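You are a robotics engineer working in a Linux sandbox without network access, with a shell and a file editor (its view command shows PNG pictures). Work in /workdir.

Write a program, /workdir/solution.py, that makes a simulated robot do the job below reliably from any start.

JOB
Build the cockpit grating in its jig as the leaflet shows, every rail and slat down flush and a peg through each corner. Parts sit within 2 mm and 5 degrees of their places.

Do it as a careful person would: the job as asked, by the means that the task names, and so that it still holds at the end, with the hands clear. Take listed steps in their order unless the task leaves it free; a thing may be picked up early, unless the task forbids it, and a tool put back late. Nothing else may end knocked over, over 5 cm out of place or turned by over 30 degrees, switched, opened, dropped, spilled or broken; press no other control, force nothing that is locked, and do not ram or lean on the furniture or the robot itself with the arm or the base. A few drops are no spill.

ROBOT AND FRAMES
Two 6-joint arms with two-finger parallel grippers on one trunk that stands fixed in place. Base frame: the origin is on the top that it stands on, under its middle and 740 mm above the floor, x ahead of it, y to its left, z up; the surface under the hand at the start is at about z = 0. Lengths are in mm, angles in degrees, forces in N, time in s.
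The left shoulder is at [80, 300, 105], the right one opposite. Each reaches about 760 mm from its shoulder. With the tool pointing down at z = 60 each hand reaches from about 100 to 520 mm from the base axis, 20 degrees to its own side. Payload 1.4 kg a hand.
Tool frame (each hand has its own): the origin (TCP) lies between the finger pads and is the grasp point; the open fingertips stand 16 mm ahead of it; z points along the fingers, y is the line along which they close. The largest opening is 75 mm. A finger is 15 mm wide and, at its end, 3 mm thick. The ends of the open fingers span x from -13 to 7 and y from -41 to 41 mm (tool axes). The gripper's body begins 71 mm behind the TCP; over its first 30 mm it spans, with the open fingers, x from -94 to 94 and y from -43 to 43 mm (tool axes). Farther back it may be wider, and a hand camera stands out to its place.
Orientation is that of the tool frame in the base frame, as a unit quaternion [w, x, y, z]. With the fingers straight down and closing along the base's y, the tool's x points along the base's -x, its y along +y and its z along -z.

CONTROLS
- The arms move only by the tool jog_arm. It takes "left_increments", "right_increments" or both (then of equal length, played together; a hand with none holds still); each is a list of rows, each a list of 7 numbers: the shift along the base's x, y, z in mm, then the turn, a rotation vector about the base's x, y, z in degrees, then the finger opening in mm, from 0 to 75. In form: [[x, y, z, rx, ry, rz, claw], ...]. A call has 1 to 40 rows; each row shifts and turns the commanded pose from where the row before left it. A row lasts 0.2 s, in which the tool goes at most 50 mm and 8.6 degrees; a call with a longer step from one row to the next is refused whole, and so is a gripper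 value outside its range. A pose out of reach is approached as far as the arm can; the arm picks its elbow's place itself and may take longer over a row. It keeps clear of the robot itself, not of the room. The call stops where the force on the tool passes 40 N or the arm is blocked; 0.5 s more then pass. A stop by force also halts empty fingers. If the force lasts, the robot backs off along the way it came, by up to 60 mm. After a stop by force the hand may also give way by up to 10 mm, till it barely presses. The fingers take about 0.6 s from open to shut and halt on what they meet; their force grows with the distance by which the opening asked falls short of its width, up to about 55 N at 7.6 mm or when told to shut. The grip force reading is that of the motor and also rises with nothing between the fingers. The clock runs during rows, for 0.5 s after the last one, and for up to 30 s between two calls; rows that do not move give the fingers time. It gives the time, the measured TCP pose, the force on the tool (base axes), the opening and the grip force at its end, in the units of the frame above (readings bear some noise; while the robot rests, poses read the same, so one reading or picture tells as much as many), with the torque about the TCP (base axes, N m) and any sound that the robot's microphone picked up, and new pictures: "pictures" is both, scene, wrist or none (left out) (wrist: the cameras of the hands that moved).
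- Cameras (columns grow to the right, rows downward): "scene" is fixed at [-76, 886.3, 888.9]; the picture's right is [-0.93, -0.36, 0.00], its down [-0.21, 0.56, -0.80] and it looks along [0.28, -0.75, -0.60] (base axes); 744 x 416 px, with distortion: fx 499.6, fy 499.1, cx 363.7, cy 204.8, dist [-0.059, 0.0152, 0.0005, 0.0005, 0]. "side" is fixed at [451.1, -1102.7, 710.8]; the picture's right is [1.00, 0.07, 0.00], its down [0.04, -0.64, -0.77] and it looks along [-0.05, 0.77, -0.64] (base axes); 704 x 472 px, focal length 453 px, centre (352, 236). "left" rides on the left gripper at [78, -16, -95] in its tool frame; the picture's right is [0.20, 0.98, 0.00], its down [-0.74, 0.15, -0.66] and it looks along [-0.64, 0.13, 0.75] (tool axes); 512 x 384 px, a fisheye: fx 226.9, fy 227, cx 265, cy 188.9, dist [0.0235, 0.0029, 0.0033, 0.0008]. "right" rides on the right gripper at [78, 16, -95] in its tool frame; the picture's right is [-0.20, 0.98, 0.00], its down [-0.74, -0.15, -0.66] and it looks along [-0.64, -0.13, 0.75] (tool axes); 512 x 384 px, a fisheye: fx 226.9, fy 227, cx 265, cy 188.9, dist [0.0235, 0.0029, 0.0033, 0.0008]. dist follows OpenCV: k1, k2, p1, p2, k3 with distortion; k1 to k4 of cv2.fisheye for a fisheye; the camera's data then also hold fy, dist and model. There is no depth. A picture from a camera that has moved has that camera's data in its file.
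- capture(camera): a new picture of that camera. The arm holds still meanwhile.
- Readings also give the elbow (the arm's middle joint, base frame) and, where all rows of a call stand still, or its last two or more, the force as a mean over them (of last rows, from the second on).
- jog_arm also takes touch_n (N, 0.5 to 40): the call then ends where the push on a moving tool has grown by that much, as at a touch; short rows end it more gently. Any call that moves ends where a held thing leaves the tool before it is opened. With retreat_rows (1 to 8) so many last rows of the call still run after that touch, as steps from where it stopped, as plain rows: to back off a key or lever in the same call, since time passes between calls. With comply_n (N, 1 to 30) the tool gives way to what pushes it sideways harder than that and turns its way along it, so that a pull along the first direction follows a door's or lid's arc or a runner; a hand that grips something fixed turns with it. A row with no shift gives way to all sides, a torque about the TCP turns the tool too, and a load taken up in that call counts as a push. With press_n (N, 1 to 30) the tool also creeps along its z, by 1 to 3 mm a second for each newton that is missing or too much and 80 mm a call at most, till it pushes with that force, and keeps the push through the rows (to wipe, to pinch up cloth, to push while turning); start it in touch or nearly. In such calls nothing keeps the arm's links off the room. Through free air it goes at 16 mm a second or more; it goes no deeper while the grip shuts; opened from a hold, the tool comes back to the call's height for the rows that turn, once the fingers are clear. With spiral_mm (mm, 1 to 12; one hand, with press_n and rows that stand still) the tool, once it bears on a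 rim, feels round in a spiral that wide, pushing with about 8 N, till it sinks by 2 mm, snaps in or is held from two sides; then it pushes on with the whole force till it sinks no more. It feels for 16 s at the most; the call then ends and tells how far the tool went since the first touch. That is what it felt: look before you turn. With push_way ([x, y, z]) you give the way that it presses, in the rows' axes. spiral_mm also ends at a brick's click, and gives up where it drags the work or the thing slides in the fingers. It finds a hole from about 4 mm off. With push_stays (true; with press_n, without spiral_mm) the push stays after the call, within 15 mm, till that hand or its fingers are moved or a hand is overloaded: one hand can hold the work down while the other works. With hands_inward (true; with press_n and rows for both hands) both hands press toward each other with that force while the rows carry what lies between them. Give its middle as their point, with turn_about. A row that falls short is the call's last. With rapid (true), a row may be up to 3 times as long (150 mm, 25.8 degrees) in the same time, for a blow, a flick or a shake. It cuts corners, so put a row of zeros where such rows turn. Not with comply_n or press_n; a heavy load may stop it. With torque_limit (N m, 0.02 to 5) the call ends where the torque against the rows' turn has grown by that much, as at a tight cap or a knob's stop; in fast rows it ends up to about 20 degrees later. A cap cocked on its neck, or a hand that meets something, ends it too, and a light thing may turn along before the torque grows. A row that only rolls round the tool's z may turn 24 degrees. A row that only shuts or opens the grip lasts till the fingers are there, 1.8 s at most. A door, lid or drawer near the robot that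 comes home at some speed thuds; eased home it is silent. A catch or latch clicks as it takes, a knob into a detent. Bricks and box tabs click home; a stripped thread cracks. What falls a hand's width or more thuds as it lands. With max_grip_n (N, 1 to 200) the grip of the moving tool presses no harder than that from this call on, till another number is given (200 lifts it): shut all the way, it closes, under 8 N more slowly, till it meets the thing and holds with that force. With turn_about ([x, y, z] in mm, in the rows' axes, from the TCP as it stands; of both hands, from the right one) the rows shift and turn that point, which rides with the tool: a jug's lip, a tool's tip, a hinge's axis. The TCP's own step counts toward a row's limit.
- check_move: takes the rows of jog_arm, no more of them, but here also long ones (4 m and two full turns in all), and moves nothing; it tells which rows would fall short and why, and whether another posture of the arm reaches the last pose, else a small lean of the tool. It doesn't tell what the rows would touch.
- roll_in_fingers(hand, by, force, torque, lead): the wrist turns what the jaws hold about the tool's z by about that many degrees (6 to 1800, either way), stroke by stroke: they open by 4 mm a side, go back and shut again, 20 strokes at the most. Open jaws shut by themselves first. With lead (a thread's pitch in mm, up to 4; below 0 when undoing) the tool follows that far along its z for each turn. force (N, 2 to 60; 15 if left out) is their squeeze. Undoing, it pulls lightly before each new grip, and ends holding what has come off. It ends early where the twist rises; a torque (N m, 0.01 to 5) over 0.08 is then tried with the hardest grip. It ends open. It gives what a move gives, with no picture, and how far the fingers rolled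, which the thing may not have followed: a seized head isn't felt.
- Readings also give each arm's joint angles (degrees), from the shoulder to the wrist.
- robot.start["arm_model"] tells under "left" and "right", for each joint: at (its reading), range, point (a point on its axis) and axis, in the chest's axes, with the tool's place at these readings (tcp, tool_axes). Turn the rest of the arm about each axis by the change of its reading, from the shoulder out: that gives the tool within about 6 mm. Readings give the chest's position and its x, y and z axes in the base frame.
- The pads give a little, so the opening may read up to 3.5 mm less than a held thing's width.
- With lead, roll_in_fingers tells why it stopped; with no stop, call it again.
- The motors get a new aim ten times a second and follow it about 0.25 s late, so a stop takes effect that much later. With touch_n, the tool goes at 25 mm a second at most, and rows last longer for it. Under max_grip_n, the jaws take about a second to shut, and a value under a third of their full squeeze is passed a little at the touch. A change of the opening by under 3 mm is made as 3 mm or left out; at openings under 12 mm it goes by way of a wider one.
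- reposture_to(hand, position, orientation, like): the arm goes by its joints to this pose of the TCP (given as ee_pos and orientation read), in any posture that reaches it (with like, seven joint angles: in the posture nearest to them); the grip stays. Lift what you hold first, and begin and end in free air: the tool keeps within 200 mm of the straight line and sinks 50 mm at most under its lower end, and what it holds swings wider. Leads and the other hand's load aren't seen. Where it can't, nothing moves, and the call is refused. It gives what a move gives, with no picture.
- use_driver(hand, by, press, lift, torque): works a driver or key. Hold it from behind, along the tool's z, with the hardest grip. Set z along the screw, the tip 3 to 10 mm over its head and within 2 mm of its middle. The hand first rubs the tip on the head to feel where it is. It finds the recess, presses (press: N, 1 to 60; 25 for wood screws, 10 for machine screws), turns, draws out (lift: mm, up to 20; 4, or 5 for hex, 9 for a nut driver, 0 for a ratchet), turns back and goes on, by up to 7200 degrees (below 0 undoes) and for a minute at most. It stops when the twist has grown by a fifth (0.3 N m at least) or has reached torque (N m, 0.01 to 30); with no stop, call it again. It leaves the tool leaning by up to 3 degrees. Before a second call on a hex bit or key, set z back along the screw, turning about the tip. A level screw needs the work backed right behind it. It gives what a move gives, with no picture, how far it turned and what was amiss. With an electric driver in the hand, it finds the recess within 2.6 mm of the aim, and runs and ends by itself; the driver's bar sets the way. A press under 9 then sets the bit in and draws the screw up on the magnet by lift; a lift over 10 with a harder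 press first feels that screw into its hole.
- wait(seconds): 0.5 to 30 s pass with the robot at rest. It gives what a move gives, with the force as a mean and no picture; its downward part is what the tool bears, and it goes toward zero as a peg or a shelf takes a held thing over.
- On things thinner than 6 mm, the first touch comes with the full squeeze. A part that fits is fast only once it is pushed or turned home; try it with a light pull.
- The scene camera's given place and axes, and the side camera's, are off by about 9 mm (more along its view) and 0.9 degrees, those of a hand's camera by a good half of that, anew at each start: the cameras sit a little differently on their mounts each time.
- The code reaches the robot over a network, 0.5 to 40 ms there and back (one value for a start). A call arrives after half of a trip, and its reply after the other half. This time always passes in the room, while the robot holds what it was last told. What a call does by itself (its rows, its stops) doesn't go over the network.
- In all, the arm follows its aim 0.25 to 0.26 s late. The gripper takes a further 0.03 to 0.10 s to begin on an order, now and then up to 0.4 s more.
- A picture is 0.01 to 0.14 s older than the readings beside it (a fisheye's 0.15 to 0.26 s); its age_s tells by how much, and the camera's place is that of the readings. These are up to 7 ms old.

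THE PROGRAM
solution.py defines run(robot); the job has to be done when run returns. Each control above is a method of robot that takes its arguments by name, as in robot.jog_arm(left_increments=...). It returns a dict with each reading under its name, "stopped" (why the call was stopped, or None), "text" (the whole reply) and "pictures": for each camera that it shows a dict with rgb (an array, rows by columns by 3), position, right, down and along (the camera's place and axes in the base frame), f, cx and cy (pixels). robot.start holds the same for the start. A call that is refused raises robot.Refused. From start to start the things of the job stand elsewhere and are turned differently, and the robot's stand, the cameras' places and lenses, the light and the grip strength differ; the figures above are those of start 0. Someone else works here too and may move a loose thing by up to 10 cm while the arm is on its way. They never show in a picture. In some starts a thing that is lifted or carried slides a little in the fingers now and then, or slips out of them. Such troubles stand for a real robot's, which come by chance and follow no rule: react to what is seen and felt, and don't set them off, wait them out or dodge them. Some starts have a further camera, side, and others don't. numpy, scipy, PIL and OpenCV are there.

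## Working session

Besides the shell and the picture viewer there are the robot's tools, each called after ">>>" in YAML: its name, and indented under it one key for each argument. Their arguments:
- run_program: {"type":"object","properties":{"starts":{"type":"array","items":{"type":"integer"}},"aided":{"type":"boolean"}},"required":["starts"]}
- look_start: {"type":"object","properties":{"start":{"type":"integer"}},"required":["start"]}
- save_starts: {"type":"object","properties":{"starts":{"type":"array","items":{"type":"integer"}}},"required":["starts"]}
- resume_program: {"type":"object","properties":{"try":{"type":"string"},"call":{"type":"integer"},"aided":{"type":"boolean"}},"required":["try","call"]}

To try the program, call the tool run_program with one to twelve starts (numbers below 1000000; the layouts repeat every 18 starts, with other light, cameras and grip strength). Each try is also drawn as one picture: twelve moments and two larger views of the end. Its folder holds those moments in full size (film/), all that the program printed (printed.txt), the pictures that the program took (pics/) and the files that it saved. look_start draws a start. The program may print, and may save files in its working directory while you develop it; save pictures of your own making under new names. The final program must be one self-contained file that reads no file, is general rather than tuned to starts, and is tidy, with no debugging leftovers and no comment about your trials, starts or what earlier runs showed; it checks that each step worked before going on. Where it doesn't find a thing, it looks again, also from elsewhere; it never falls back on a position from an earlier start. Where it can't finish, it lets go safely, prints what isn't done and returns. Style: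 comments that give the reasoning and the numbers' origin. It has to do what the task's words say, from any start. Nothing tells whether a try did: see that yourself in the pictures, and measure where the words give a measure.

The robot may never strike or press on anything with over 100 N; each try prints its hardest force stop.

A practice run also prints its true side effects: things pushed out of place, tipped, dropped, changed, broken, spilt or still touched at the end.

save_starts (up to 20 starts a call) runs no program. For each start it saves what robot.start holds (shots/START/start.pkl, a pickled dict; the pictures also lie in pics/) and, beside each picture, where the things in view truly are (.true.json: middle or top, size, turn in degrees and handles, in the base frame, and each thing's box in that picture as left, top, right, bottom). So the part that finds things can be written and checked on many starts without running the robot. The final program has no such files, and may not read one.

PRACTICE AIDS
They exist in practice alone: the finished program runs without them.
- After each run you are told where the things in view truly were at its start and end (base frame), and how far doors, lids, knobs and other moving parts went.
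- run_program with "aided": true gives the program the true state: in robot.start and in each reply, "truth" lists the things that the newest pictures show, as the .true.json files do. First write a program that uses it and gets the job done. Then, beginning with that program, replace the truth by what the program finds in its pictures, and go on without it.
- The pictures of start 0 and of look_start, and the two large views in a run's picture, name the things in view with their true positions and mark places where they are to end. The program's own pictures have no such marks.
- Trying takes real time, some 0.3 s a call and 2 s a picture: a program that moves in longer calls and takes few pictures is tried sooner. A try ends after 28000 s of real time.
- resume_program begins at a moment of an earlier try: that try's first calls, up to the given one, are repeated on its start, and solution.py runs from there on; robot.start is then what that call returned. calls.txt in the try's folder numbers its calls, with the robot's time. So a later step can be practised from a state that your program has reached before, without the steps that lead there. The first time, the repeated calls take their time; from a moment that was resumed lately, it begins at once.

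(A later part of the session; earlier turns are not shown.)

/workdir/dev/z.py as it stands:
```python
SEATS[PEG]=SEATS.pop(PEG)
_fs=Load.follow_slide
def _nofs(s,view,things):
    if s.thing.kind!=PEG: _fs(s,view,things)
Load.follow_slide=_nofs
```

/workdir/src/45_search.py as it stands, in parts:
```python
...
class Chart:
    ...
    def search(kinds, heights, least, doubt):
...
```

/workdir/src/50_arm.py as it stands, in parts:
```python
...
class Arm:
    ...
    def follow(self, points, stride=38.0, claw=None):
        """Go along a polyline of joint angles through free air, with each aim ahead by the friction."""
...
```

>>> run_program:
  starts: [2,3,4,5,6,10]
  aided: true

```text
start 2: the program ran to its end; ended at 710 s after 422 calls; force stops 0; side effects: none; picture: runs/027_start2/film.png
truly, at the start (base frame, mm): long rail middle [243.0, 5.0, 10.0], turned 177.0 degrees; long rail middle [337.0, 98.0, 10.0], turned -1.0 degrees; short rail middle [220.0, -372.0, 10.0], turned 87.0 degrees; short rail middle [124.0, -491.0, 10.0], turned -114.0 degrees; corner peg middle [570.0, -390.0, 17.0], turned 109.0 degrees; corner peg middle [483.0, -545.0, 23.0], turned 165.0 degrees; corner peg middle [420.0, -667.0, 17.0], turned 91.0 degrees; long bearer middle [430.0, 174.0, 10.0], turned 1.0 degrees; long bearer middle [304.0, 235.0, 10.0], turned 11.0 degrees; long bearer middle [250.0, 342.0, 10.0], turned 159.0 degrees; cross slat middle [277.0, -412.0, 10.0], turned -85.0 degrees; cross slat middle [346.0, -355.0, 10.0], turned -101.0 degrees; cross slat middle [415.0, -364.0, 10.0], turned -98.0 degrees; cross slat middle [477.0, -383.0, 10.0], turned -81.0 degrees; cross slat middle [693.0, -439.0, 10.0], turned 105.0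 degrees
truly, at the end (base frame, mm): long rail middle [346.0, -50.0, 22.0], turned -180.0 degrees; long rail middle [345.0, -231.0, 22.0], turned 0.0 degrees; short rail middle [213.0, -140.0, 22.0], turned -90.0 degrees; short rail middle [478.0, -141.0, 22.0], turned 90.0 degrees; corner peg middle [570.0, -390.0, 17.0], turned 109.0 degrees; corner peg middle [454.0, -494.0, 17.0], turned 163.0 degrees; corner peg middle [483.0, -545.0, 23.0], turned 165.0 degrees; corner peg middle [420.0, -667.0, 17.0], turned 91.0 degrees; long bearer middle [345.0, -183.0, 22.0], turned 0.0 degrees; long bearer middle [345.0, -141.0, 22.0], turned 0.0 degrees; long bearer middle [345.0, -99.0, 22.0], turned 180.0 degrees; cross slat middle [262.0, -140.0, 22.0], turned 90.0 degrees; cross slat middle [345.0, -141.0, 22.0], turned -90.0 degrees; cross slat middle [430.0, -141.0, 22.0], turned -90.0 degrees; cross slat middle [304.0, -140.0, 22.0], turned 90.0 degrees; cross slat middle [693.0, -440.0, 10.0], turned 105.0 degrees
Not done: 1 x cross slat, 4 x corner peg

start 3: the program ran to its end; ended at 1513 s after 211 calls; force stops 0; side effects: none; picture: runs/027_start3/film.png
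truly, at the start (base frame, mm): long rail middle [330.0, -24.0, 10.0], turned 175.0 degrees; long rail middle [385.0, 45.0, 10.0], turned 2.0 degrees; short rail middle [196.0, -323.0, 10.0], turned -92.0 degrees; short rail middle [302.0, -489.0, 10.0], turned 88.0 degrees; corner peg middle [414.0, -548.0, 17.0], turned 173.0 degrees; corner peg middle [107.0, -414.0, 17.0], turned -3.0 degrees; corner peg middle [590.0, -540.0, 17.0], turned -178.0 degrees; corner peg middle [240.0, -532.0, 17.0], turned 162.0 degrees; long bearer middle [369.0, 111.0, 10.0], turned 2.0 degrees; long bearer middle [471.0, 155.0, 10.0], turned -1.0 degrees; long bearer middle [337.0, 244.0, 10.0], turned 11.0 degrees; cross slat middle [368.0, -438.0, 10.0], turned -98.0 degrees; cross slat middle [418.0, -425.0, 10.0], turned -87.0 degrees; cross slat middle [467.0, -433.0, 10.0], turned -92.0 degrees; cross slat middle [692.0, -439.0, 10.0], turned -6.0 degrees; cross slat middle [708.0, -593.0, 10.0], turned -60.0 degrees
truly, at the end (base frame, mm): long rail middle [396.0, -100.0, 22.0], turned -180.0 degrees; long rail middle [396.0, -281.0, 22.0], turned 0.0 degrees; short rail middle [186.0, -324.0, 10.0], turned -106.0 degrees; short rail middle [264.0, -191.0, 22.0], turned -90.0 degrees; corner peg middle [414.0, -548.0, 17.0], turned 173.0 degrees; corner peg middle [107.0, -414.0, 17.0], turned -3.0 degrees; corner peg middle [590.0, -540.0, 17.0], turned -178.0 degrees; corner peg middle [240.0, -532.0, 17.0], turned 162.0 degrees; long bearer middle [369.0, 111.0, 10.0], turned 2.0 degrees; long bearer middle [471.0, 155.0, 10.0], turned -1.0 degrees; long bearer middle [337.0, 244.0, 10.0], turned 11.0 degrees; cross slat middle [244.0, -615.0, 10.0], turned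 -148.0 degrees; cross slat middle [418.0, -425.0, 10.0], turned -87.0 degrees; cross slat middle [467.0, -433.0, 10.0], turned -92.0 degrees; cross slat middle [692.0, -439.0, 10.0], turned -6.0 degrees; cross slat middle [708.0, -593.0, 10.0], turned -60.0 degrees
stopped by tracer

start 4: the program ran to its end; ended at 920 s after 565 calls; force stops 0; side effects: none; picture: runs/027_start4/film.png
truly, at the start (base frame, mm): long rail middle [253.0, -33.0, 10.0], turned 10.0 degrees; long rail middle [406.0, 44.0, 10.0], turned 1.0 degrees; short rail middle [282.0, -467.0, 10.0], turned -88.0 degrees; short rail middle [161.0, -522.0, 10.0], turned -120.0 degrees; corner peg middle [561.0, -656.0, 17.0], turned 150.0 degrees; corner peg middle [510.0, -319.0, 17.0], turned -160.0 degrees; corner peg middle [353.0, -587.0, 17.0], turned 117.0 degrees; corner peg middle [680.0, -433.0, 17.0], turned -111.0 degrees; long bearer middle [330.0, 239.0, 10.0], turned -158.0 degrees; long bearer middle [395.0, 153.0, 10.0], turned 0.0 degrees; long bearer middle [537.0, 94.0, 10.0], turned -180.0 degrees; cross slat middle [335.0, -469.0, 10.0], turned -89.0 degrees; cross slat middle [457.0, -419.0, 10.0], turned -99.0 degrees; cross slat middle [305.0, -703.0, 10.0], turned 72.0 degrees; cross slat middle [513.0, -451.0, 10.0], turned -88.0 degrees; cross slat middle [569.0, -463.0, 10.0], turned 96.0 degrees
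truly, at the end (base frame, mm): long rail middle [395.0, -281.0, 22.0], turned 0.0 degrees; long rail middle [395.0, -99.0, 22.0], turned 180.0 degrees; short rail middle [263.0, -191.0, 22.0], turned -90.0 degrees; short rail middle [528.0, -190.0, 22.0], turned 90.0 degrees; corner peg middle [561.0, -656.0, 17.0], turned 150.0 degrees; corner peg middle [510.0, -319.0, 17.0], turned -160.0 degrees; corner peg middle [353.0, -587.0, 17.0], turned 117.0 degrees; corner peg middle [680.0, -433.0, 17.0], turned -111.0 degrees; long bearer middle [395.0, -149.0, 22.0], turned -180.0 degrees; long bearer middle [395.0, -191.0, 22.0], turned 0.0 degrees; long bearer middle [395.0, -233.0, 22.0], turned -180.0 degrees; cross slat middle [395.0, -190.0, 22.0], turned 90.0 degrees; cross slat middle [479.0, -190.0, 22.0], turned -90.0 degrees; cross slat middle [437.0, -190.0, 22.0], turned 90.0 degrees; cross slat middle [353.0, -191.0, 22.0], turned -90.0 degrees; cross slat middle [569.0, -463.0, 10.0], turned 96.0 degrees
Not done: 1 x cross slat, 4 x corner peg

start 5: the program ran to its end; ended at 1016 s after 647 calls; force stops 0; side effects: none; picture: runs/027_start5/film.png
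truly, at the start (base frame, mm): long rail middle [303.0, -33.0, 10.0], turned 173.0 degrees; long rail middle [374.0, 42.0, 10.0], turned -3.0 degrees; short rail middle [182.0, -509.0, 10.0], turned 144.0 degrees; short rail middle [309.0, -452.0, 10.0], turned 90.0 degrees; corner peg middle [156.0, -367.0, 17.0], turned -108.0 degrees; corner peg middle [341.0, -592.0, 17.0], turned -94.0 degrees; corner peg middle [576.0, -549.0, 17.0], turned 51.0 degrees; corner peg middle [597.0, -515.0, 17.0], turned -4.0 degrees; long bearer middle [336.0, 114.0, 10.0], turned 0.0 degrees; long bearer middle [436.0, 298.0, 10.0], turned -174.0 degrees; long bearer middle [379.0, 212.0, 10.0], turned 166.0 degrees; cross slat middle [377.0, -455.0, 10.0], turned -90.0 degrees; cross slat middle [417.0, -422.0, 10.0], turned -88.0 degrees; cross slat middle [535.0, -425.0, 10.0], turned -95.0 degrees; cross slat middle [707.0, -576.0, 10.0], turned 110.0 degrees; cross slat middle [467.0, -447.0, 10.0], turned 88.0 degrees
truly, at the end (base frame, mm): long rail middle [396.0, -100.0, 22.0], turned -180.0 degrees; long rail middle [396.0, -280.0, 22.0], turned 0.0 degrees; short rail middle [264.0, -191.0, 22.0], turned -90.0 degrees; short rail middle [527.0, -190.0, 22.0], turned 90.0 degrees; corner peg middle [263.0, -281.0, 29.0], turned -54.0 degrees; corner peg middle [527.0, -100.0, 29.0], turned 106.0 degrees; corner peg middle [264.0, -101.0, 29.0], turned 108.0 degrees; long bearer middle [396.0, -149.0, 22.0], turned 0.0 degrees; long bearer middle [395.0, -232.0, 22.0], turned -180.0 degrees; long bearer middle [395.0, -190.0, 22.0], turned -180.0 degrees; cross slat middle [479.0, -190.0, 22.0], turned 90.0 degrees; cross slat middle [311.0, -191.0, 22.0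], turned 90.0 degrees; cross slat middle [437.0, -190.0, 22.0], turned -90.0 degrees; cross slat middle [353.0, -191.0, 22.0], turned -90.0 degrees; cross slat middle [395.0, -190.0, 22.0], turned 90.0 degrees; rim segment middle [200.0, 837.0, 10.0], turned -90.0 degrees
The grating is built.

start 6: the program ran to its end; ended at 758 s after 476 calls; force stops 0; side effects: none; picture: runs/027_start6/film.png
truly, at the start (base frame, mm): long rail middle [424.0, -153.0, 10.0], turned -180.0 degrees; long rail middle [297.0, -41.0, 10.0], turned -8.0 degrees; short rail middle [99.0, -448.0, 10.0], turned -177.0 degrees; short rail middle [281.0, -531.0, 10.0], turned 71.0 degrees; corner peg middle [633.0, -537.0, 17.0], turned -172.0 degrees; corner peg middle [443.0, -453.0, 17.0], turned -159.0 degrees; corner peg middle [71.0, -507.0, 17.0], turned 132.0 degrees; corner peg middle [373.0, -773.0, 17.0], turned -40.0 degrees; long bearer middle [368.0, 51.0, 10.0], turned -176.0 degrees; long bearer middle [438.0, 230.0, 10.0], turned -163.0 degrees; long bearer middle [394.0, 109.0, 10.0], turned 6.0 degrees; cross slat middle [387.0, -562.0, 10.0], turned -92.0 degrees; cross slat middle [490.0, -822.0, 10.0], turned -162.0 degrees; cross slat middle [488.0, -496.0, 11.0], turned 92.0 degrees; cross slat middle [693.0, -687.0, 10.0], turned 93.0 degrees; cross slat middle [548.0, -510.0, 10.0], turned -93.0 degrees
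truly, at the end (base frame, mm): long rail middle [394.0, -199.0, 22.0], turned 180.0 degrees; long rail middle [394.0, -380.0, 22.0], turned 0.0 degrees; short rail middle [262.0, -289.0, 22.0], turned -90.0 degrees; short rail middle [527.0, -290.0, 22.0], turned 90.0 degrees; corner peg middle [633.0, -537.0, 17.0], turned -172.0 degrees; corner peg middle [443.0, -453.0, 17.0], turned -159.0 degrees; corner peg middle [71.0, -507.0, 17.0], turned 132.0 degrees; corner peg middle [373.0, -773.0, 17.0], turned -40.0 degrees; long bearer middle [394.0, -247.0, 22.0], turned 180.0 degrees; long bearer middle [394.0, -331.0, 22.0], turned 180.0 degrees; long bearer middle [394.0, -289.0, 22.0], turned 0.0 degrees; cross slat middle [352.0, -289.0, 22.0], turned -90.0 degrees; cross slat middle [394.0, -290.0, 22.0], turned 90.0 degrees; cross slat middle [478.0, -290.0, 22.0], turned 90.0 degrees; cross slat middle [693.0, -687.0, 10.0], turned 93.0 degrees; cross slat middle [436.0, -290.0, 22.0], turned 90.0 degrees
Not done: 1 x cross slat, 4 x corner peg

start 10: the program ran to its end; ended at 1501 s after 856 calls; force stops 0; side effects: none; picture: runs/027_start10/film.png
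truly, at the start (base frame, mm): long rail middle [417.0, 353.0, 10.0], turned -178.0 degrees; long rail middle [266.0, 441.0, 10.0], turned 172.0 degrees; short rail middle [146.0, 59.0, 10.0], turned -97.0 degrees; short rail middle [250.0, -11.0, 10.0], turned 110.0 degrees; corner peg middle [559.0, -316.0, 17.0], turned -140.0 degrees; corner peg middle [580.0, -249.0, 17.0], turned 72.0 degrees; corner peg middle [409.0, -52.0, 17.0], turned -93.0 degrees; corner peg middle [403.0, -268.0, 17.0], turned 69.0 degrees; long bearer middle [389.0, 514.0, 10.0], turned 2.0 degrees; long bearer middle [400.0, 571.0, 10.0], turned 6.0 degrees; long bearer middle [483.0, 714.0, 10.0], turned -47.0 degrees; cross slat middle [354.0, -39.0, 10.0], turned -75.0 degrees; cross slat middle [688.0, -106.0, 10.0], turned 126.0 degrees; cross slat middle [462.0, -24.0, 10.0], turned -96.0 degrees; cross slat middle [528.0, -39.0, 10.0], turned -91.0 degrees; cross slat middle [565.0, -45.0, 10.0], turned -90.0 degrees
truly, at the end (base frame, mm): long rail middle [395.0, 119.0, 22.0], turned 0.0 degrees; long rail middle [394.0, 300.0, 22.0], turned 180.0 degrees; short rail middle [263.0, 210.0, 22.0], turned -90.0 degrees; short rail middle [527.0, 210.0, 22.0], turned 90.0 degrees; corner peg middle [559.0, -316.0, 17.0], turned -140.0 degrees; corner peg middle [580.0, -249.0, 17.0], turned 72.0 degrees; corner peg middle [526.0, 300.0, 29.0], turned -55.0 degrees; corner peg middle [263.0, 119.0, 29.0], turned 121.0 degrees; long bearer middle [395.0, 252.0, 22.0], turned 0.0 degrees; long bearer middle [395.0, 210.0, 22.0], turned 0.0 degrees; long bearer middle [395.0, 168.0, 22.0], turned -180.0 degrees; cross slat middle [479.0, 210.0, 22.0], turned -90.0 degrees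; cross slat middle [311.0, 210.0, 22.0], turned -90.0 degrees; cross slat middle [437.0, 210.0, 22.0], turned -90.0 degrees; cross slat middle [353.0, 210.0, 22.0], turned -90.0 degrees; cross slat middle [395.0, 210.0, 22.0], turned 90.0 degrees
stopped by tracer
```

```bash
cd /workdir
cat > dev/s.py <<'E'
"""one line per start: a letter code per event, plus the notable lines"""
import sys,glob,re
for d in sorted(glob.glob('/workdir/runs/%s_start%s'%(sys.argv[1],sys.argv[2] if len(sys.argv)>2 else '*'))):
    out=[]
    for l in open(d+'/out.txt'):
        n=(re.search(r'#(\d+)',l) or [0,''])[1]
        if 'FETCH' in l: m=re.search(r'FETCH (\S+) (\w).*askew (\S+)',l);out.append(' %s:%s%s%s'%(n,m[1],m[2],'~' if abs(float(m[3]))>5 else ''))
        elif 'WORK' in l: out.append('W')
        elif 'ran 6' in l: out.append('p')
        elif 'SETDOWN' in l: out.append('D')
        elif 'ACCEPT' in l: out.append('+')
        elif 'SWING' in l: out.append(' %s:SWING'%n)
        elif 'LOST' in l: out.append('[%s lost %s]'%(n,l.split()[-1]))
        elif 'INSPECT' in l: out.append('I')
        elif 'SURVEYED' in l: out.append(' S%s%s'%(n,re.search(r'absent (\{.*?\})',l)[1].replace('{}','')))
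        elif 'MISHAP' in l: out.append('[%s !%s]'%(n,l.split('Mishap: ')[-1].strip()[-28:]))
        elif '!!' in l: out.append('[!!%s]'%l.strip()[3:70])
        elif 'END cpu' in l: out.append(' '+l.strip()[:120])
        elif 'Error' in l: out.append(l)
    s=''.join(out);s=re.sub(r'(\[\d+ ![^\]]*\])\1+',r'\1*',s)
    print(d.split('/')[-1],s[:1800],'\n')
E
python dev/s.py 027
```

```text
027_start10  S50 50:lr(254,439)lW+ 75:lr(404,351)lD 95:lr(246,691)lW+ 125:sr(238,-12)lW+ 153:sr(133,57)l[163 !the fingers were held up] 163:sr(133,57)lW+ 185:lb(388,570)lW+ 210:lb(376,512)lW+ 233:SWING[243 lost lb(424,690)]I 250:SWING[260 lost lb(445,660)]I 267:lb(445,680)l~D 289:lb(415,595)lW+ 309:cs(342,-40)lWW+ 343:cs(450,-25)l[355 !the fingers were held up] 355:cs(450,-25)l[358 lost cs(450,-25)][358 !something has been moved]I 362:cs(446,-23)l[374 !the fingers were held up] 374:cs(446,-23)lW+ 400:cs(516,-40)rW+ 434:cs(553,-46)rD 459:cs(268,-36)lW+ 485:SWING[494 lost cs(656,-134)]I 501:cs(643,-132)rW+ 528:cp(391,-269)rW+ 551:cp(397,-52)lWp+ 575:cp(568,-250)r[583 lost cp(546,-317)][583 !something has been moved]I 588:cp(568,-250)r[594 lost cp(546,-317)][594 !something has been moved]I 600:cp(568,-250)r[605 lost cp(546,-317)][605 !something has been moved]I 610:cp(568,-250)r[614 lost cp(546,-317)][614 !something has been moved]I 619:cp(568,-250)r[624 lost cp(546,-317)][624 !something has been moved]I 629:cp(568,-250)r[633 lost cp(546,-318)][633 !something has been moved]I 638:cp(568,-250)r[642 lost cp(546,-318)][642 !something has been moved]I 647:cp(568,-250)r[651 lost cp(546,-318)][651 !something has been moved]I 656:cp(568,-250)r[660 lost cp(546,-317)][660 !something has been moved]I 665:cp(568,-250)r[669 lost cp(546,-317)][669 !something has been moved]I 674:cp(568,-250)r[678 lost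 cp(546,-317)][678 !something has been moved]I 683:cp(568,-250)r[687 lost cp(546,-317)][687 !something has been moved]I 692:cp(568,-250)r[696 lost cp(546,-317)][696 !something has been moved]I 701:cp(569,-250)r[707 lost cp(546,-317)][707 !something has been moved]I 712:cp(569,-250)r[716 lost cp(547,-316)][716 !something has been moved]I 721:cp(569,-250)r[725 lost cp(546,-318)][725 !something has been  

027_start2  S50 50:lr(338,95)rW+ 75:lr(243,2)lW+ 103:sr(122,-491)rW+ 127:sr(219,-373)r[136 !the fingers were held up] 136:sr(219,-373)rW+ 161:lb(432,172)l[166 lost lb(432,172)][166 !something has been moved]I 171:lb(253,341)lWW+ 212:lb(306,233)lWWW+ 261:lb(473,123)rWW+ 299:cs(276,-413)rWWWW+ 348:cs(414,-366)rW+ 369:cs(476,-385)rW+ 395:cs(345,-356)rW+ #422 t709 END cpu 84 mem 208 open {'cross slat': [3], 'corner peg': [0, 1, 2, 3]} 

027_start3  S50 50:lr(388,42)rW+ 71:lr(333,-26)rW+ 94:sr(302,-491)rW+ 117:SWING[122 lost sr(179,-320)]I 129:cs(368,-439)rD 146:cp(107,-414)r[!!152 None | ["right hand out of reach, approached as far as the arm ][152 !the arm was stopped] 152:cp(107,-414)r[!!154 None | ["right hand out of reach, approached as far as the arm ][154 !the arm was stopped] 154:cp(107,-414)r[!!155 None | ["right hand out of reach, approached as far as the arm ][155 !the arm was stopped] 155:cp(107,-414)r[!!156 None | ["right hand out of reach, approached as far as the arm ][156 !the arm was stopped] 156:cp(107,-414)r[!!157 None | ["right hand out of reach, approached as far as the arm ][157 !the arm was stopped] 157:cp(107,-414)r[!!158 None | ["right hand out of reach, approached as far as the arm ][158 !the arm was stopped] 158:cp(107,-414)r[!!159 None | ["right hand out of reach, approached as far as the arm ][159 !the arm was stopped] 159:cp(107,-414)r[!!160 None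 | ["right hand out of reach, approached as far as the arm ][160 !the arm was stopped] 160:cp(107,-414)r[!!161 None | ["right hand out of reach, approached as far as the arm ][161 !the arm was stopped] 161:cp(107,-414)r[!!162 None | ["right hand out of reach, approached as far as the arm ][162 !the arm was stopped] 162:cp(107,-414)r[!!163 None | ["right hand out of reach, approached as far as the arm ][163 !the arm was stopped] 163:cp(107,-414)r[!!164 None | ["right hand out of reach, approached as far as the arm ][164 !the arm was stopped] 164:cp(107,-414)r[!!165 None | ["right hand out of reach, approached as far as the arm ][165 !the arm was stopped] 165:cp(107,-414)r[!!166 None | ["right hand out of reach, approached as far as the arm ][166 !the arm was stopped] 166:cp(107,-414)r[!!167 None | ["right hand out of reach, approached as far as 

027_start4  S50 50:lr(245,-33)rW+ 76:lr(400,41)lD 99:lr(167,-12)rW+ 126:sr(148,-521)rW+ 149:sr(270,-468)rW+ 171:lb(390,150)rD 191:lb(295,144)rW+ 216:lb(326,237)lWWWW[268 !the part doesn't go in]D 278:lb(377,5)rWW+ 316:lb(532,89)rWW+ 352:cs(289,-703)rD 374:cs(323,-470)rWWWW[426 !the part doesn't go in]D 434:cs(501,-455)r[443 !the fingers were held up] 443:cs(445,-422)rW+ 471:cs(261,-730)rW+ 503:cs(244,33)rW+ 530:cs(501,-455)rW+ 556:cs(557,-467)r[558 lost cs(557,-467)][558 lost cp(546,-660)][558 lost cp(669,-439)][558 lost cp(339,-589)][558 !something has been moved]I #565 t920 END cpu 112 mem 212 open {'cross slat': [0], 'corner peg': [0, 1, 2, 3]} 

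027_start5  S50 50:lr(369,39)rW+ 75:lr(298,-34)rW+ 99:sr(301,-453)rW+ 121:sr(174,-509)rW+ 144:lb(332,112)rWW+ 175:lb(377,210)lD 194:lb(320,107)rW+ 218:lb(434,296)lD 236:lb(392,45)rW+ 263:cs(369,-456)rWWWW+ 318:cs(459,-448)rW+ 342:cs(409,-423)rD 360:cs(432,-444)rD 381:cs(450,-439)rWWW+ 423:cs(527,-427)r[432 !the fingers were held up] 432:cs(527,-427)rWWW+ 477:SWING[485 lost cs(670,-601)]I 492:cs(665,-591)r[504 !the fingers were held up] 504:cs(665,-591)r[518 !the grip missed] 518:cs(665,-591)rW+ 546:cp(332,-593)rWp+ 573:cp(149,-366)rW+ 595:cp(567,-551)rWp+ 617:cp(588,-518)rW+ #647 t1015 END cpu 112 mem 213 open {} 

027_start6  S50 50:lr(297,-37)rW+ 76:lr(424,-148)rW+ 98:sr(284,-527)rW+ 119:sr(102,-445)rW+ 140:lb(367,54)rW+ 165:lb(436,234)r[171 lost lb(381,112)][171 !something has been moved]I 176:lb(393,113)rW+ 203:lb(436,234)rWWW+ 249:cs(391,-558)rD 267:cs(491,-492)rW+ 293:cs(336,-615)rW+ 320:cs(551,-506)rW+ 349:SWING[354 lost cs(495,-782)]I 361:cs(488,-783)r~[365 lost cp(637,-532)][365 !something has been moved]I 370:cs(488,-783)r~D 397:cs(420,-606)rWWWW[445 !the part doesn't go in]D 453:cs(228,-527)rW+ #476 t757 END cpu 93 mem 210 open {'cross slat': [0], 'corner peg': [0, 1, 2, 3]} 
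```

```bash
cd /workdir && cat > dev/w.py <<'E'
"""table of fittings: run kinds"""
import sys,glob,re
for d in sorted(glob.glob('/workdir/runs/%s_start*'%sys.argv[1])):
    kind=''
    for l in open(d+'/out.txt'):
        l=re.sub(r' +',' ',l).replace('-0.0','0').replace('0.0','0')
        if 'FETCH' in l: tip=re.search(r'tip \[ ?(\S+) \S+ (\S+?) ?\] tilt (\S+)',l).groups()
        if 'PUTIN' in l:
            m=re.search(r'PUTIN (\w+ \w+) (\d)',l);kind=m[1]
            if kind.split()[1] in sys.argv[2:]: print(d[-2:],kind.split()[1],m[2],'tip',*tip,'q',*re.findall(r'-?\d+',l.split('q')[1])[:3])
        if kind and kind.split()[1] in sys.argv[2:]:
            if 'WORK' in l: w=re.search(r'#(\d+).*\((.*)\)',l).groups()
            if 'hold' in l: h=re.search(r'hold \[(\S+) \S+ (\S+)\|\S+ (\S+) \S+\] (\S+)',l).groups()
            if 'glide miss' in l: g=l.split()[2]
            if ' END [' in l: print('   ',w[0],w[1].replace(' ',''),'m',g,re.search(r'\[.*?\]',l)[0],'h',*h)
E
python dev/w.py 027 bearer
```

```text
10 bearer 1 tip -29.5 4.2 0 q -15 21 10
    199 1,1 m 1.0 [-1.4 -0.8 0.5|-0.4 0.1 0] h 0.2 -1.0 -0.9 0.60/114
10 bearer 2 tip -29.5 4.2 0 q -9 19 12
    224 1,1 m 1.3 [-1.4 -1.0 0.5|-0.5 -0.1 0] h -0.3 -0.8 -1.3 0.69/111
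10 bearer 0 tip -29.5 4.2 0 q -22 24 6
    300 1,1 m 0.9 [-1.2 -0.9 0.6|-0.2 0.1 -0.1] h 0 -0.9 -0.8 0.68/110
t2 bearer 2 tip -25.5 4.5 10 q -55 51 -41
    185 1,-1 m 1.8 [-0.2 2.6 6.1|0 -2.2 1.6] h -0.6 -1.6 -2.2 0.70/106
    198 -1,-1 m 1.9 [-0.2 0.4 0.8|-0.4 0.1 0] h -0.6 -1.4 -2.4 0.65/106
t2 bearer 1 tip -22. 4.8 20 q -61 57 -50
    224 1,-1 m 4.9 [-1.9 3.5 5.0|0.5 2.7 -1.1] h -1.6 0.1 2.6 0.51/115
    234 -1,-1 m 3.3 [-2.7 1.2 5.0|0 2.7 0] h -2.1 0.3 4.3 0.57/109
    247 1,-1 m 1.3 [-1.6 1.2 -0.2|0.2 0.2 0] h -2.0 0 4.3 0.59/109
t2 bearer 0 tip -16. 5.2 38 q 30 -14 54
    278 1,1 m 0.9 [-3.2 -3.4 5.5|-0.8 2.6 0.6] h -1.3 -3.0 2.1 0.47/109
    287 1,-1 m 5.6 [-2.9 -0.4 0.2|-0.4 0.3 -0.4] h -1.1 -3.2 2.2 0.55/85
t4 bearer 1 tip -25.5 4.5 10 q 19 12 20
    206 1,1 m 1.0 [-1.5 -0.6 0.2|-0.5 0 -0.1] h -2.0 -0.9 -0.5 0.54/101
t4 bearer 2 tip -16. 5.2 38 q -60 53 -39
    230 1,-1 m 4.1 [-0.2 -0.7 5.5|0.7 -1.9 0] h 1.9 -4.2 -0.6 0.47/103
    242 -1,-1 m 0.6 [0.4 1.2 5.1|0 -2.2 1.0] h 1.8 -3.2 -2.7 0.52/105
    251 1,-1 m 1.3 [-0.5 11.8 9.9|1.6 0.2 0.6] h 1.7 -3.5 -1.9 0.52/117
    258 -1,-1 m 1.6 [-7.6 -0.2 6.1|0.3 3.2 -0.1] h 2.1 -5.6 0.8 0.44/120
t4 bearer 2 tip -29.5 4.2 0 q 24 24 5
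    293 1,1 m 0.8 [-12.2 -7.4 5.3|-1.1 2.4 -3.1] h 1.0 -0.1 -0.6 0.71/92
    302 1,-1 m 0.9 [-1.7 0.6 -0.1|0 0.3 0] h 0.9 0.1 -0.8 0.74/98
t4 bearer 0 tip -16. 5.2 38 q 16 -13 52
    329 1,1 m 2.9 [0.6 -5.1 4.8|-1.2 -1.7 -2.2] h -1.9 -0.9 -1.0 0.54/99
    339 1,-1 m 1.0 [-2.6 -0.8 0|0.1 1.1 -0.6] h -1.5 -1.6 -0.2 0.52/96
t5 bearer 2 tip -25.5 4.5 10 q 25 17 14
    155 1,1 m 1.4 [0.2 -5.3 5.4|-0.7 -2.2 -2.2] h 0 -0.6 -2.0 0.53/107
    165 1,-1 m 1.0 [-1.2 -1.5 0|-0.3 0.2 0] h 0 -0.6 -2.0 0.59/112
t5 bearer 1 tip 12.5 4.2 0 q 15 31 -5
    209 -1,1 m 0.9 [-0.9 -1.4 0.6|-0.4 0.6 0] h -0.7 -2.5 0.2 0.47/104
t5 bearer 0 tip -25.5 4.5 10 q 11 12 20
    251 1,1 m 3.8 [-1.2 -1.6 0.3|-0.2 0 -0.1] h 1.5 -0.2 0.1 0.58/110
t6 bearer 2 tip -25.5 4.5 10 q 9 13 21
    153 1,1 m 1.4 [-1.5 0.4 0|0.2 0.3 -0.3] h -0.5 -3.1 -0.1 0.62/119
t6 bearer 1 tip -22. 4.8 20 q 2 3 33
    188 1,1 m 2.0 [-1.4 1.4 -0.4|-0.1 0.3 -0.1] h -1.7 -2.8 0.2 0.55/114
t6 bearer 0 tip -55.6 5.3 44 q -10 -26 64
    222 1,1 m 1.2 [-4.3 0.7 5.5|-0.7 -1.5 -0.2] h 3.5 -3.5 -5.3 0.51/51
    231 1,-1 m 1.1 [-4.8 2.0 0.7|0.1 0.8 0] h 3.4 -3.8 -5.5 0.44/50
    240 -1,1 m 0.7 [-0.2 1.1 -0.4|0.1 0.2 -0.4] h -0.6 1.1 -6.7 0.57/44
```

```bash
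cd /workdir && python dev/w.py 027 slat | sed -E 's/ 0\.[0-9]+\/[0-9]+$//'
```

```text
10 slat 4 tip -24.3 9.5 10 q -12 32 -10
    321 1,1 m 1.2 [-7.5 -1.9 9.9|1.0 7.3 0.4] h 2.9 -7.1 6.9
    331 1,-1 m 1.2 [0 -1.4 1.5|-0.4 -0.3 -0.2] h -1.3 -1.1 2.8
10 slat 3 tip -19.4 10. 30 q -4 22 7
    389 1,1 m 0.9 [-0.5 -0.8 0|-0.9 0.1 0.2] h -0.7 -0.1 -0.2
10 slat 1 tip -19.4 10. 30 q 57 55 -47
    418 1,-1 m 1.6 [-1.4 0.3 -0.8|0 0.7 -0.1] h -2.0 -0.8 0.4
10 slat 2 tip 17.7 9.5 10 q -10 16 15
    471 -1,1 m 2.2 [1.2 0.4 0.6|0 -0.5 0.1] h -1.2 -3.8 0.1
10 slat 0 tip -59.3 13.3 44 q 56 29 3
    513 1,1 m 4.0 [-0.7 -1.6 -0.9|-0.6 0.4 -0.1] h -1.5 1.3 -6.0 00/0
t2 slat 0 tip -21.7 9.8 20 q 30 -8 41
    310 1,1 m 1.1 [-2.3 -1.0 8.1|-1.0 1.6 -0.6] h 1.3 -1.1 -1.9
    318 1,-1 m 1.1 [-1.2 0.9 5.1|0.3 3.7 -0.6] h -0.7 -1.1 0.1
    326 -1,1 m 1.0 [1.9 0 4.6|0 -3.4 -0.4] h -1.7 -0.2 -3.8
    335 -1,-1 m 1.6 [-1.1 0.7 0.4|1.0 0.7 0] h -1.1 -1.2 -2.5
t2 slat 4 tip -24.3 9.5 10 q 22 28 -3
    359 1,1 m 1.1 [-1.2 0.8 -0.6|0.2 0.2 -0.2] h 0 -0.4 -0.5
t2 slat 1 tip 17.7 9.5 10 q 38 9 23
    384 -1,1 m 1.2 [0.3 0.2 -0.8|-0.3 -0.2 -0.1] h -1.1 0.6 -0.7
t2 slat 2 tip -24.3 9.5 10 q 28 12 19
    408 1,1 m 1.4 [-0.4 0.2 -1.5|0.1 0.4 -0.3] h 0.7 0.6 -0.9
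t4 slat 2 tip 17.7 9.5 10 q 14 15 15
    385 -1,1 m 1.2 [4.9 -0.9 6.6|-0.3 -4.1 -0.1] h -3.4 -2.7 -3.2
    395 -1,-1 m 1.2 [7.8 -0.6 0.3|0.2 0.6 -0.5] h -7.5 -1.0 -0.9
    404 1,1 m 0.9 [-4.7 -0.3 10.2|0.5 0.4 0] h -8.1 -1.1 -1.4
    415 1,-1 m 0.8 [-4.5 -0.1 10.3|1.1 0.3 0.5] h -8.4 -1.4 -1.6
t4 slat 4 tip 17.7 9.5 10 q 19 35 -15
    458 -1,-1 m 1.8 [0.1 0.6 -1.2|0.4 -1.2 -0.1] h -0.3 -1.2 -0.9
t4 slat 3 tip 17.7 9.5 10 q 12 23 3
    488 -1,1 m 0.3 [2.9 -1.1 -1.9|-1.0 -0.1 -0.3] h 0.1 2.2 1.6
t4 slat 2 tip 17.7 9.5 10 q 24 18 11
    517 -1,1 m 1.7 [0.9 0.3 -1.0|-0.4 -0.4 0.3] h 0 0.7 -0.3
t4 slat 1 tip 17.7 9.5 10 q 26 9 22
    545 -1,1 m 0.8 [-0.5 0.6 -0.2|0 -0.8 -0.2] h -0.7 -3.2 -0.9
t5 slat 4 tip 15. 9.2 0 q 22 41 -23
    274 -1,-1 m 1.2 [-1.5 1.7 9.7|-0.1 2.1 0] h 1.5 -0.7 1.3
    286 1,-1 m 5.6 [-3.7 1.5 -0.2|0.9 -2.1 0.4] h 3.7 -2.3 -2.9
    297 -1,-1 m 1.9 [-3.9 0.9 -0.7|0.4 -2.4 0.1] h 4.0 -1.5 -5.3
    308 1,-1 m 1.2 [-2.3 1.0 0.5|0.2 -1.0 0] h 2.5 -1.2 -6.6
t5 slat 2 tip 15. 9.2 0 q 27 24 5
    329 -1,1 m 2.1 [-1.1 0.7 -1.3|-0.4 -1.6 -0.1] h 1.5 0 -2.1
t5 slat 0 tip -27. 9.2 0 q 27 4 29
    394 1,1 m 1.1 [-4.5 0.3 9.5|-1.6 -2.2 0.2] h -0.4 1.3 -3.9
    405 1,-1 m 0.7 [1.8 0.8 3.4|-0.3 -4.7 0.9] h -0.6 -0.3 -10.2
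    413 -1,1 m 0.8 [-1.4 -0.4 -0.3|-0.4 -1.1 0.1] h 1.3 1.4 -9.2
t5 slat 3 tip 17.7 9.5 10 q 11 26 1
    448 -1,1 m 1.3 [7.2 -0.6 4.5|-0.1 4.0 -0.1] h -8.2 -4.3 3.5
    457 -1,-1 m 1.0 [3.2 -0.7 -0.2|0.3 0.8 -0.2] h -3.4 -1.0 2.2
    466 1,1 m 1.2 [0.9 -0.6 0.2|-0.2 0.2 -0.2] h -0.7 -2.3 2.0
t5 slat 1 tip -59.4 10.2 38 q -4 8 27
    533 1,1 m 1.0 [-1.7 -0.2 0.3|-0.4 0.6 -0.1] h 0.1 -1.7 -1.9
t6 slat 4 tip 17.7 9.5 10 q -2 33 -11
    280 -1,1 m 1.9 [-2.7 -0.7 0.1|0.4 0 0] h 2.7 -2.2 0.2
t6 slat 1 tip 15. 9.2 0 q -10 8 25
    307 -1,1 m 1.8 [-0.7 -0.5 1.0|0.8 0.5 -0.2] h -0.9 -1.7 -0.2
t6 slat 3 tip -17.4 10.2 38 q -12 30 -2
    335 1,-1 m 1.5 [0.9 0.5 1.1|0.1 -1.1 0.1] h -0.1 2.7 -2.2
t6 slat 0 tip -24.3 9.5 10 q 1 -3 36
    408 1,1 m 1.0 [0.5 0.2 4.6|-0.8 -3.2 0.4] h 2.1 -5.1 -2.6
    416 1,-1 m 1.3 [-2.6 0.8 9.9|0 1.7 -0.5] h 2.3 -6.5 -0.9
    426 -1,1 m 1.3 [0 0.2 4.2|-1.6 -1.4 0.1] h 2.9 -5.4 -5.5
    436 -1,-1 m 0.7 [-0.9 0.5 4.7|-0.2 -0.3 -0.2] h 2.6 -6.0 -4.0
t6 slat 2 tip -24.3 9.5 10 q 4 16 15
    465 1,1 m 0.8 [-1.0 -0.3 1.3|-0.3 -0.4 0] h 0.4 -2.4 -1.1
```

```bash
cd /workdir && cat > dev/h.py <<'E'
"""hold changes without contact"""
import sys,glob,re,numpy as np
np.set_printoptions(precision=1,suppress=True)
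for d in sorted(sum([glob.glob('/workdir/runs/%s_start*'%r) for r in sys.argv[1:]],[])):
    H=[];on=False
    for l in open(d+'/out.txt'):
        if 'FETCH' in l: name=l.split()[3];H=[];on=True
        if 'hold' in l and on:
            m=re.search(r'look (\d+).*hold \[(.*?)\] (\S+)',l);v=np.array(m[2].replace('|',' ').split(),float)[[0,2,4]];H.append((m[1],v,m[3]))
        if on and H and (' ran ' in l or 'SETDOWN' in l and 0):
            on=False
            if max(np.abs(h[1]-H[0][1]).max() for h in H)>1.5: print(d.split('/')[-1],name,*['%s %s %s;'%h for h in H])
E
python dev/h.py 027
```

```text
027_start10 cs(342,-40) 319 [ 0.4 -0.1 -0.1] 0.85/68; 321 [ 0.5 -0.2 -0.2] 0.59/61; 323 [ 1.  -1.9  0.4] 0.41/58;
027_start10 cs(643,-132) 511 [-2.3  0.3 -2. ] 0.67/18; 513 [ 1.8  0.2 -9.6] 0.43/20; 517 [-1.5  1.3 -6. ] 0.41/23;
027_start2 cs(276,-413) 308 [-1.   0.2 -0.3] 0.86/66; 310 [ 1.6  4.1 -3.5] 0.44/62; 312 [ 1.9  3.9 -3.3] 0.36/61;
027_start4 lb(326,237) 228 [ 0.9 -1.6  0.2] 0.60/135; 230 [ 0.9 -1.8  0.2] 0.53/120; 234 [ 1.4 -3.4  0.6] 0.37/119;
027_start4 cs(323,-470) 383 [ 0.4 -1.1 -0. ] 0.87/59; 385 [-2.3 -1.   0.2] 0.34/57; 387 [-2.4 -1.   0.2] 0.26/53;
027_start6 lb(436,234) 220 [ 0.1  2.4 -0.2] 0.47/61; 222 [-2.7 -1.  -3.4] 0.43/68; 225 [-2.4 -2.6 -4.1] 0.47/61;
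027_start6 cs(336,-615) 305 [-1.2  0.4 -0.5] 0.88/60; 307 [-0.  -1.6  0.4] 0.55/54; 309 [ 2.5 -2.3 -0.5] 0.60/48;
027_start6 cs(420,-606) 406 [ 0.4 -2.8 -0.3] 0.90/65; 408 [ 0.8 -4.6  0.1] 0.48/60; 410 [ 0.8 -4.5  0. ] 0.55/61;
027_start6 cs(228,-527) 463 [-0.1 -0.4  0.2] 0.89/68; 465 [-0.  -0.8  0.2] 0.57/58; 467 [ 0.4 -2.1  0.5] 0.61/58;
```

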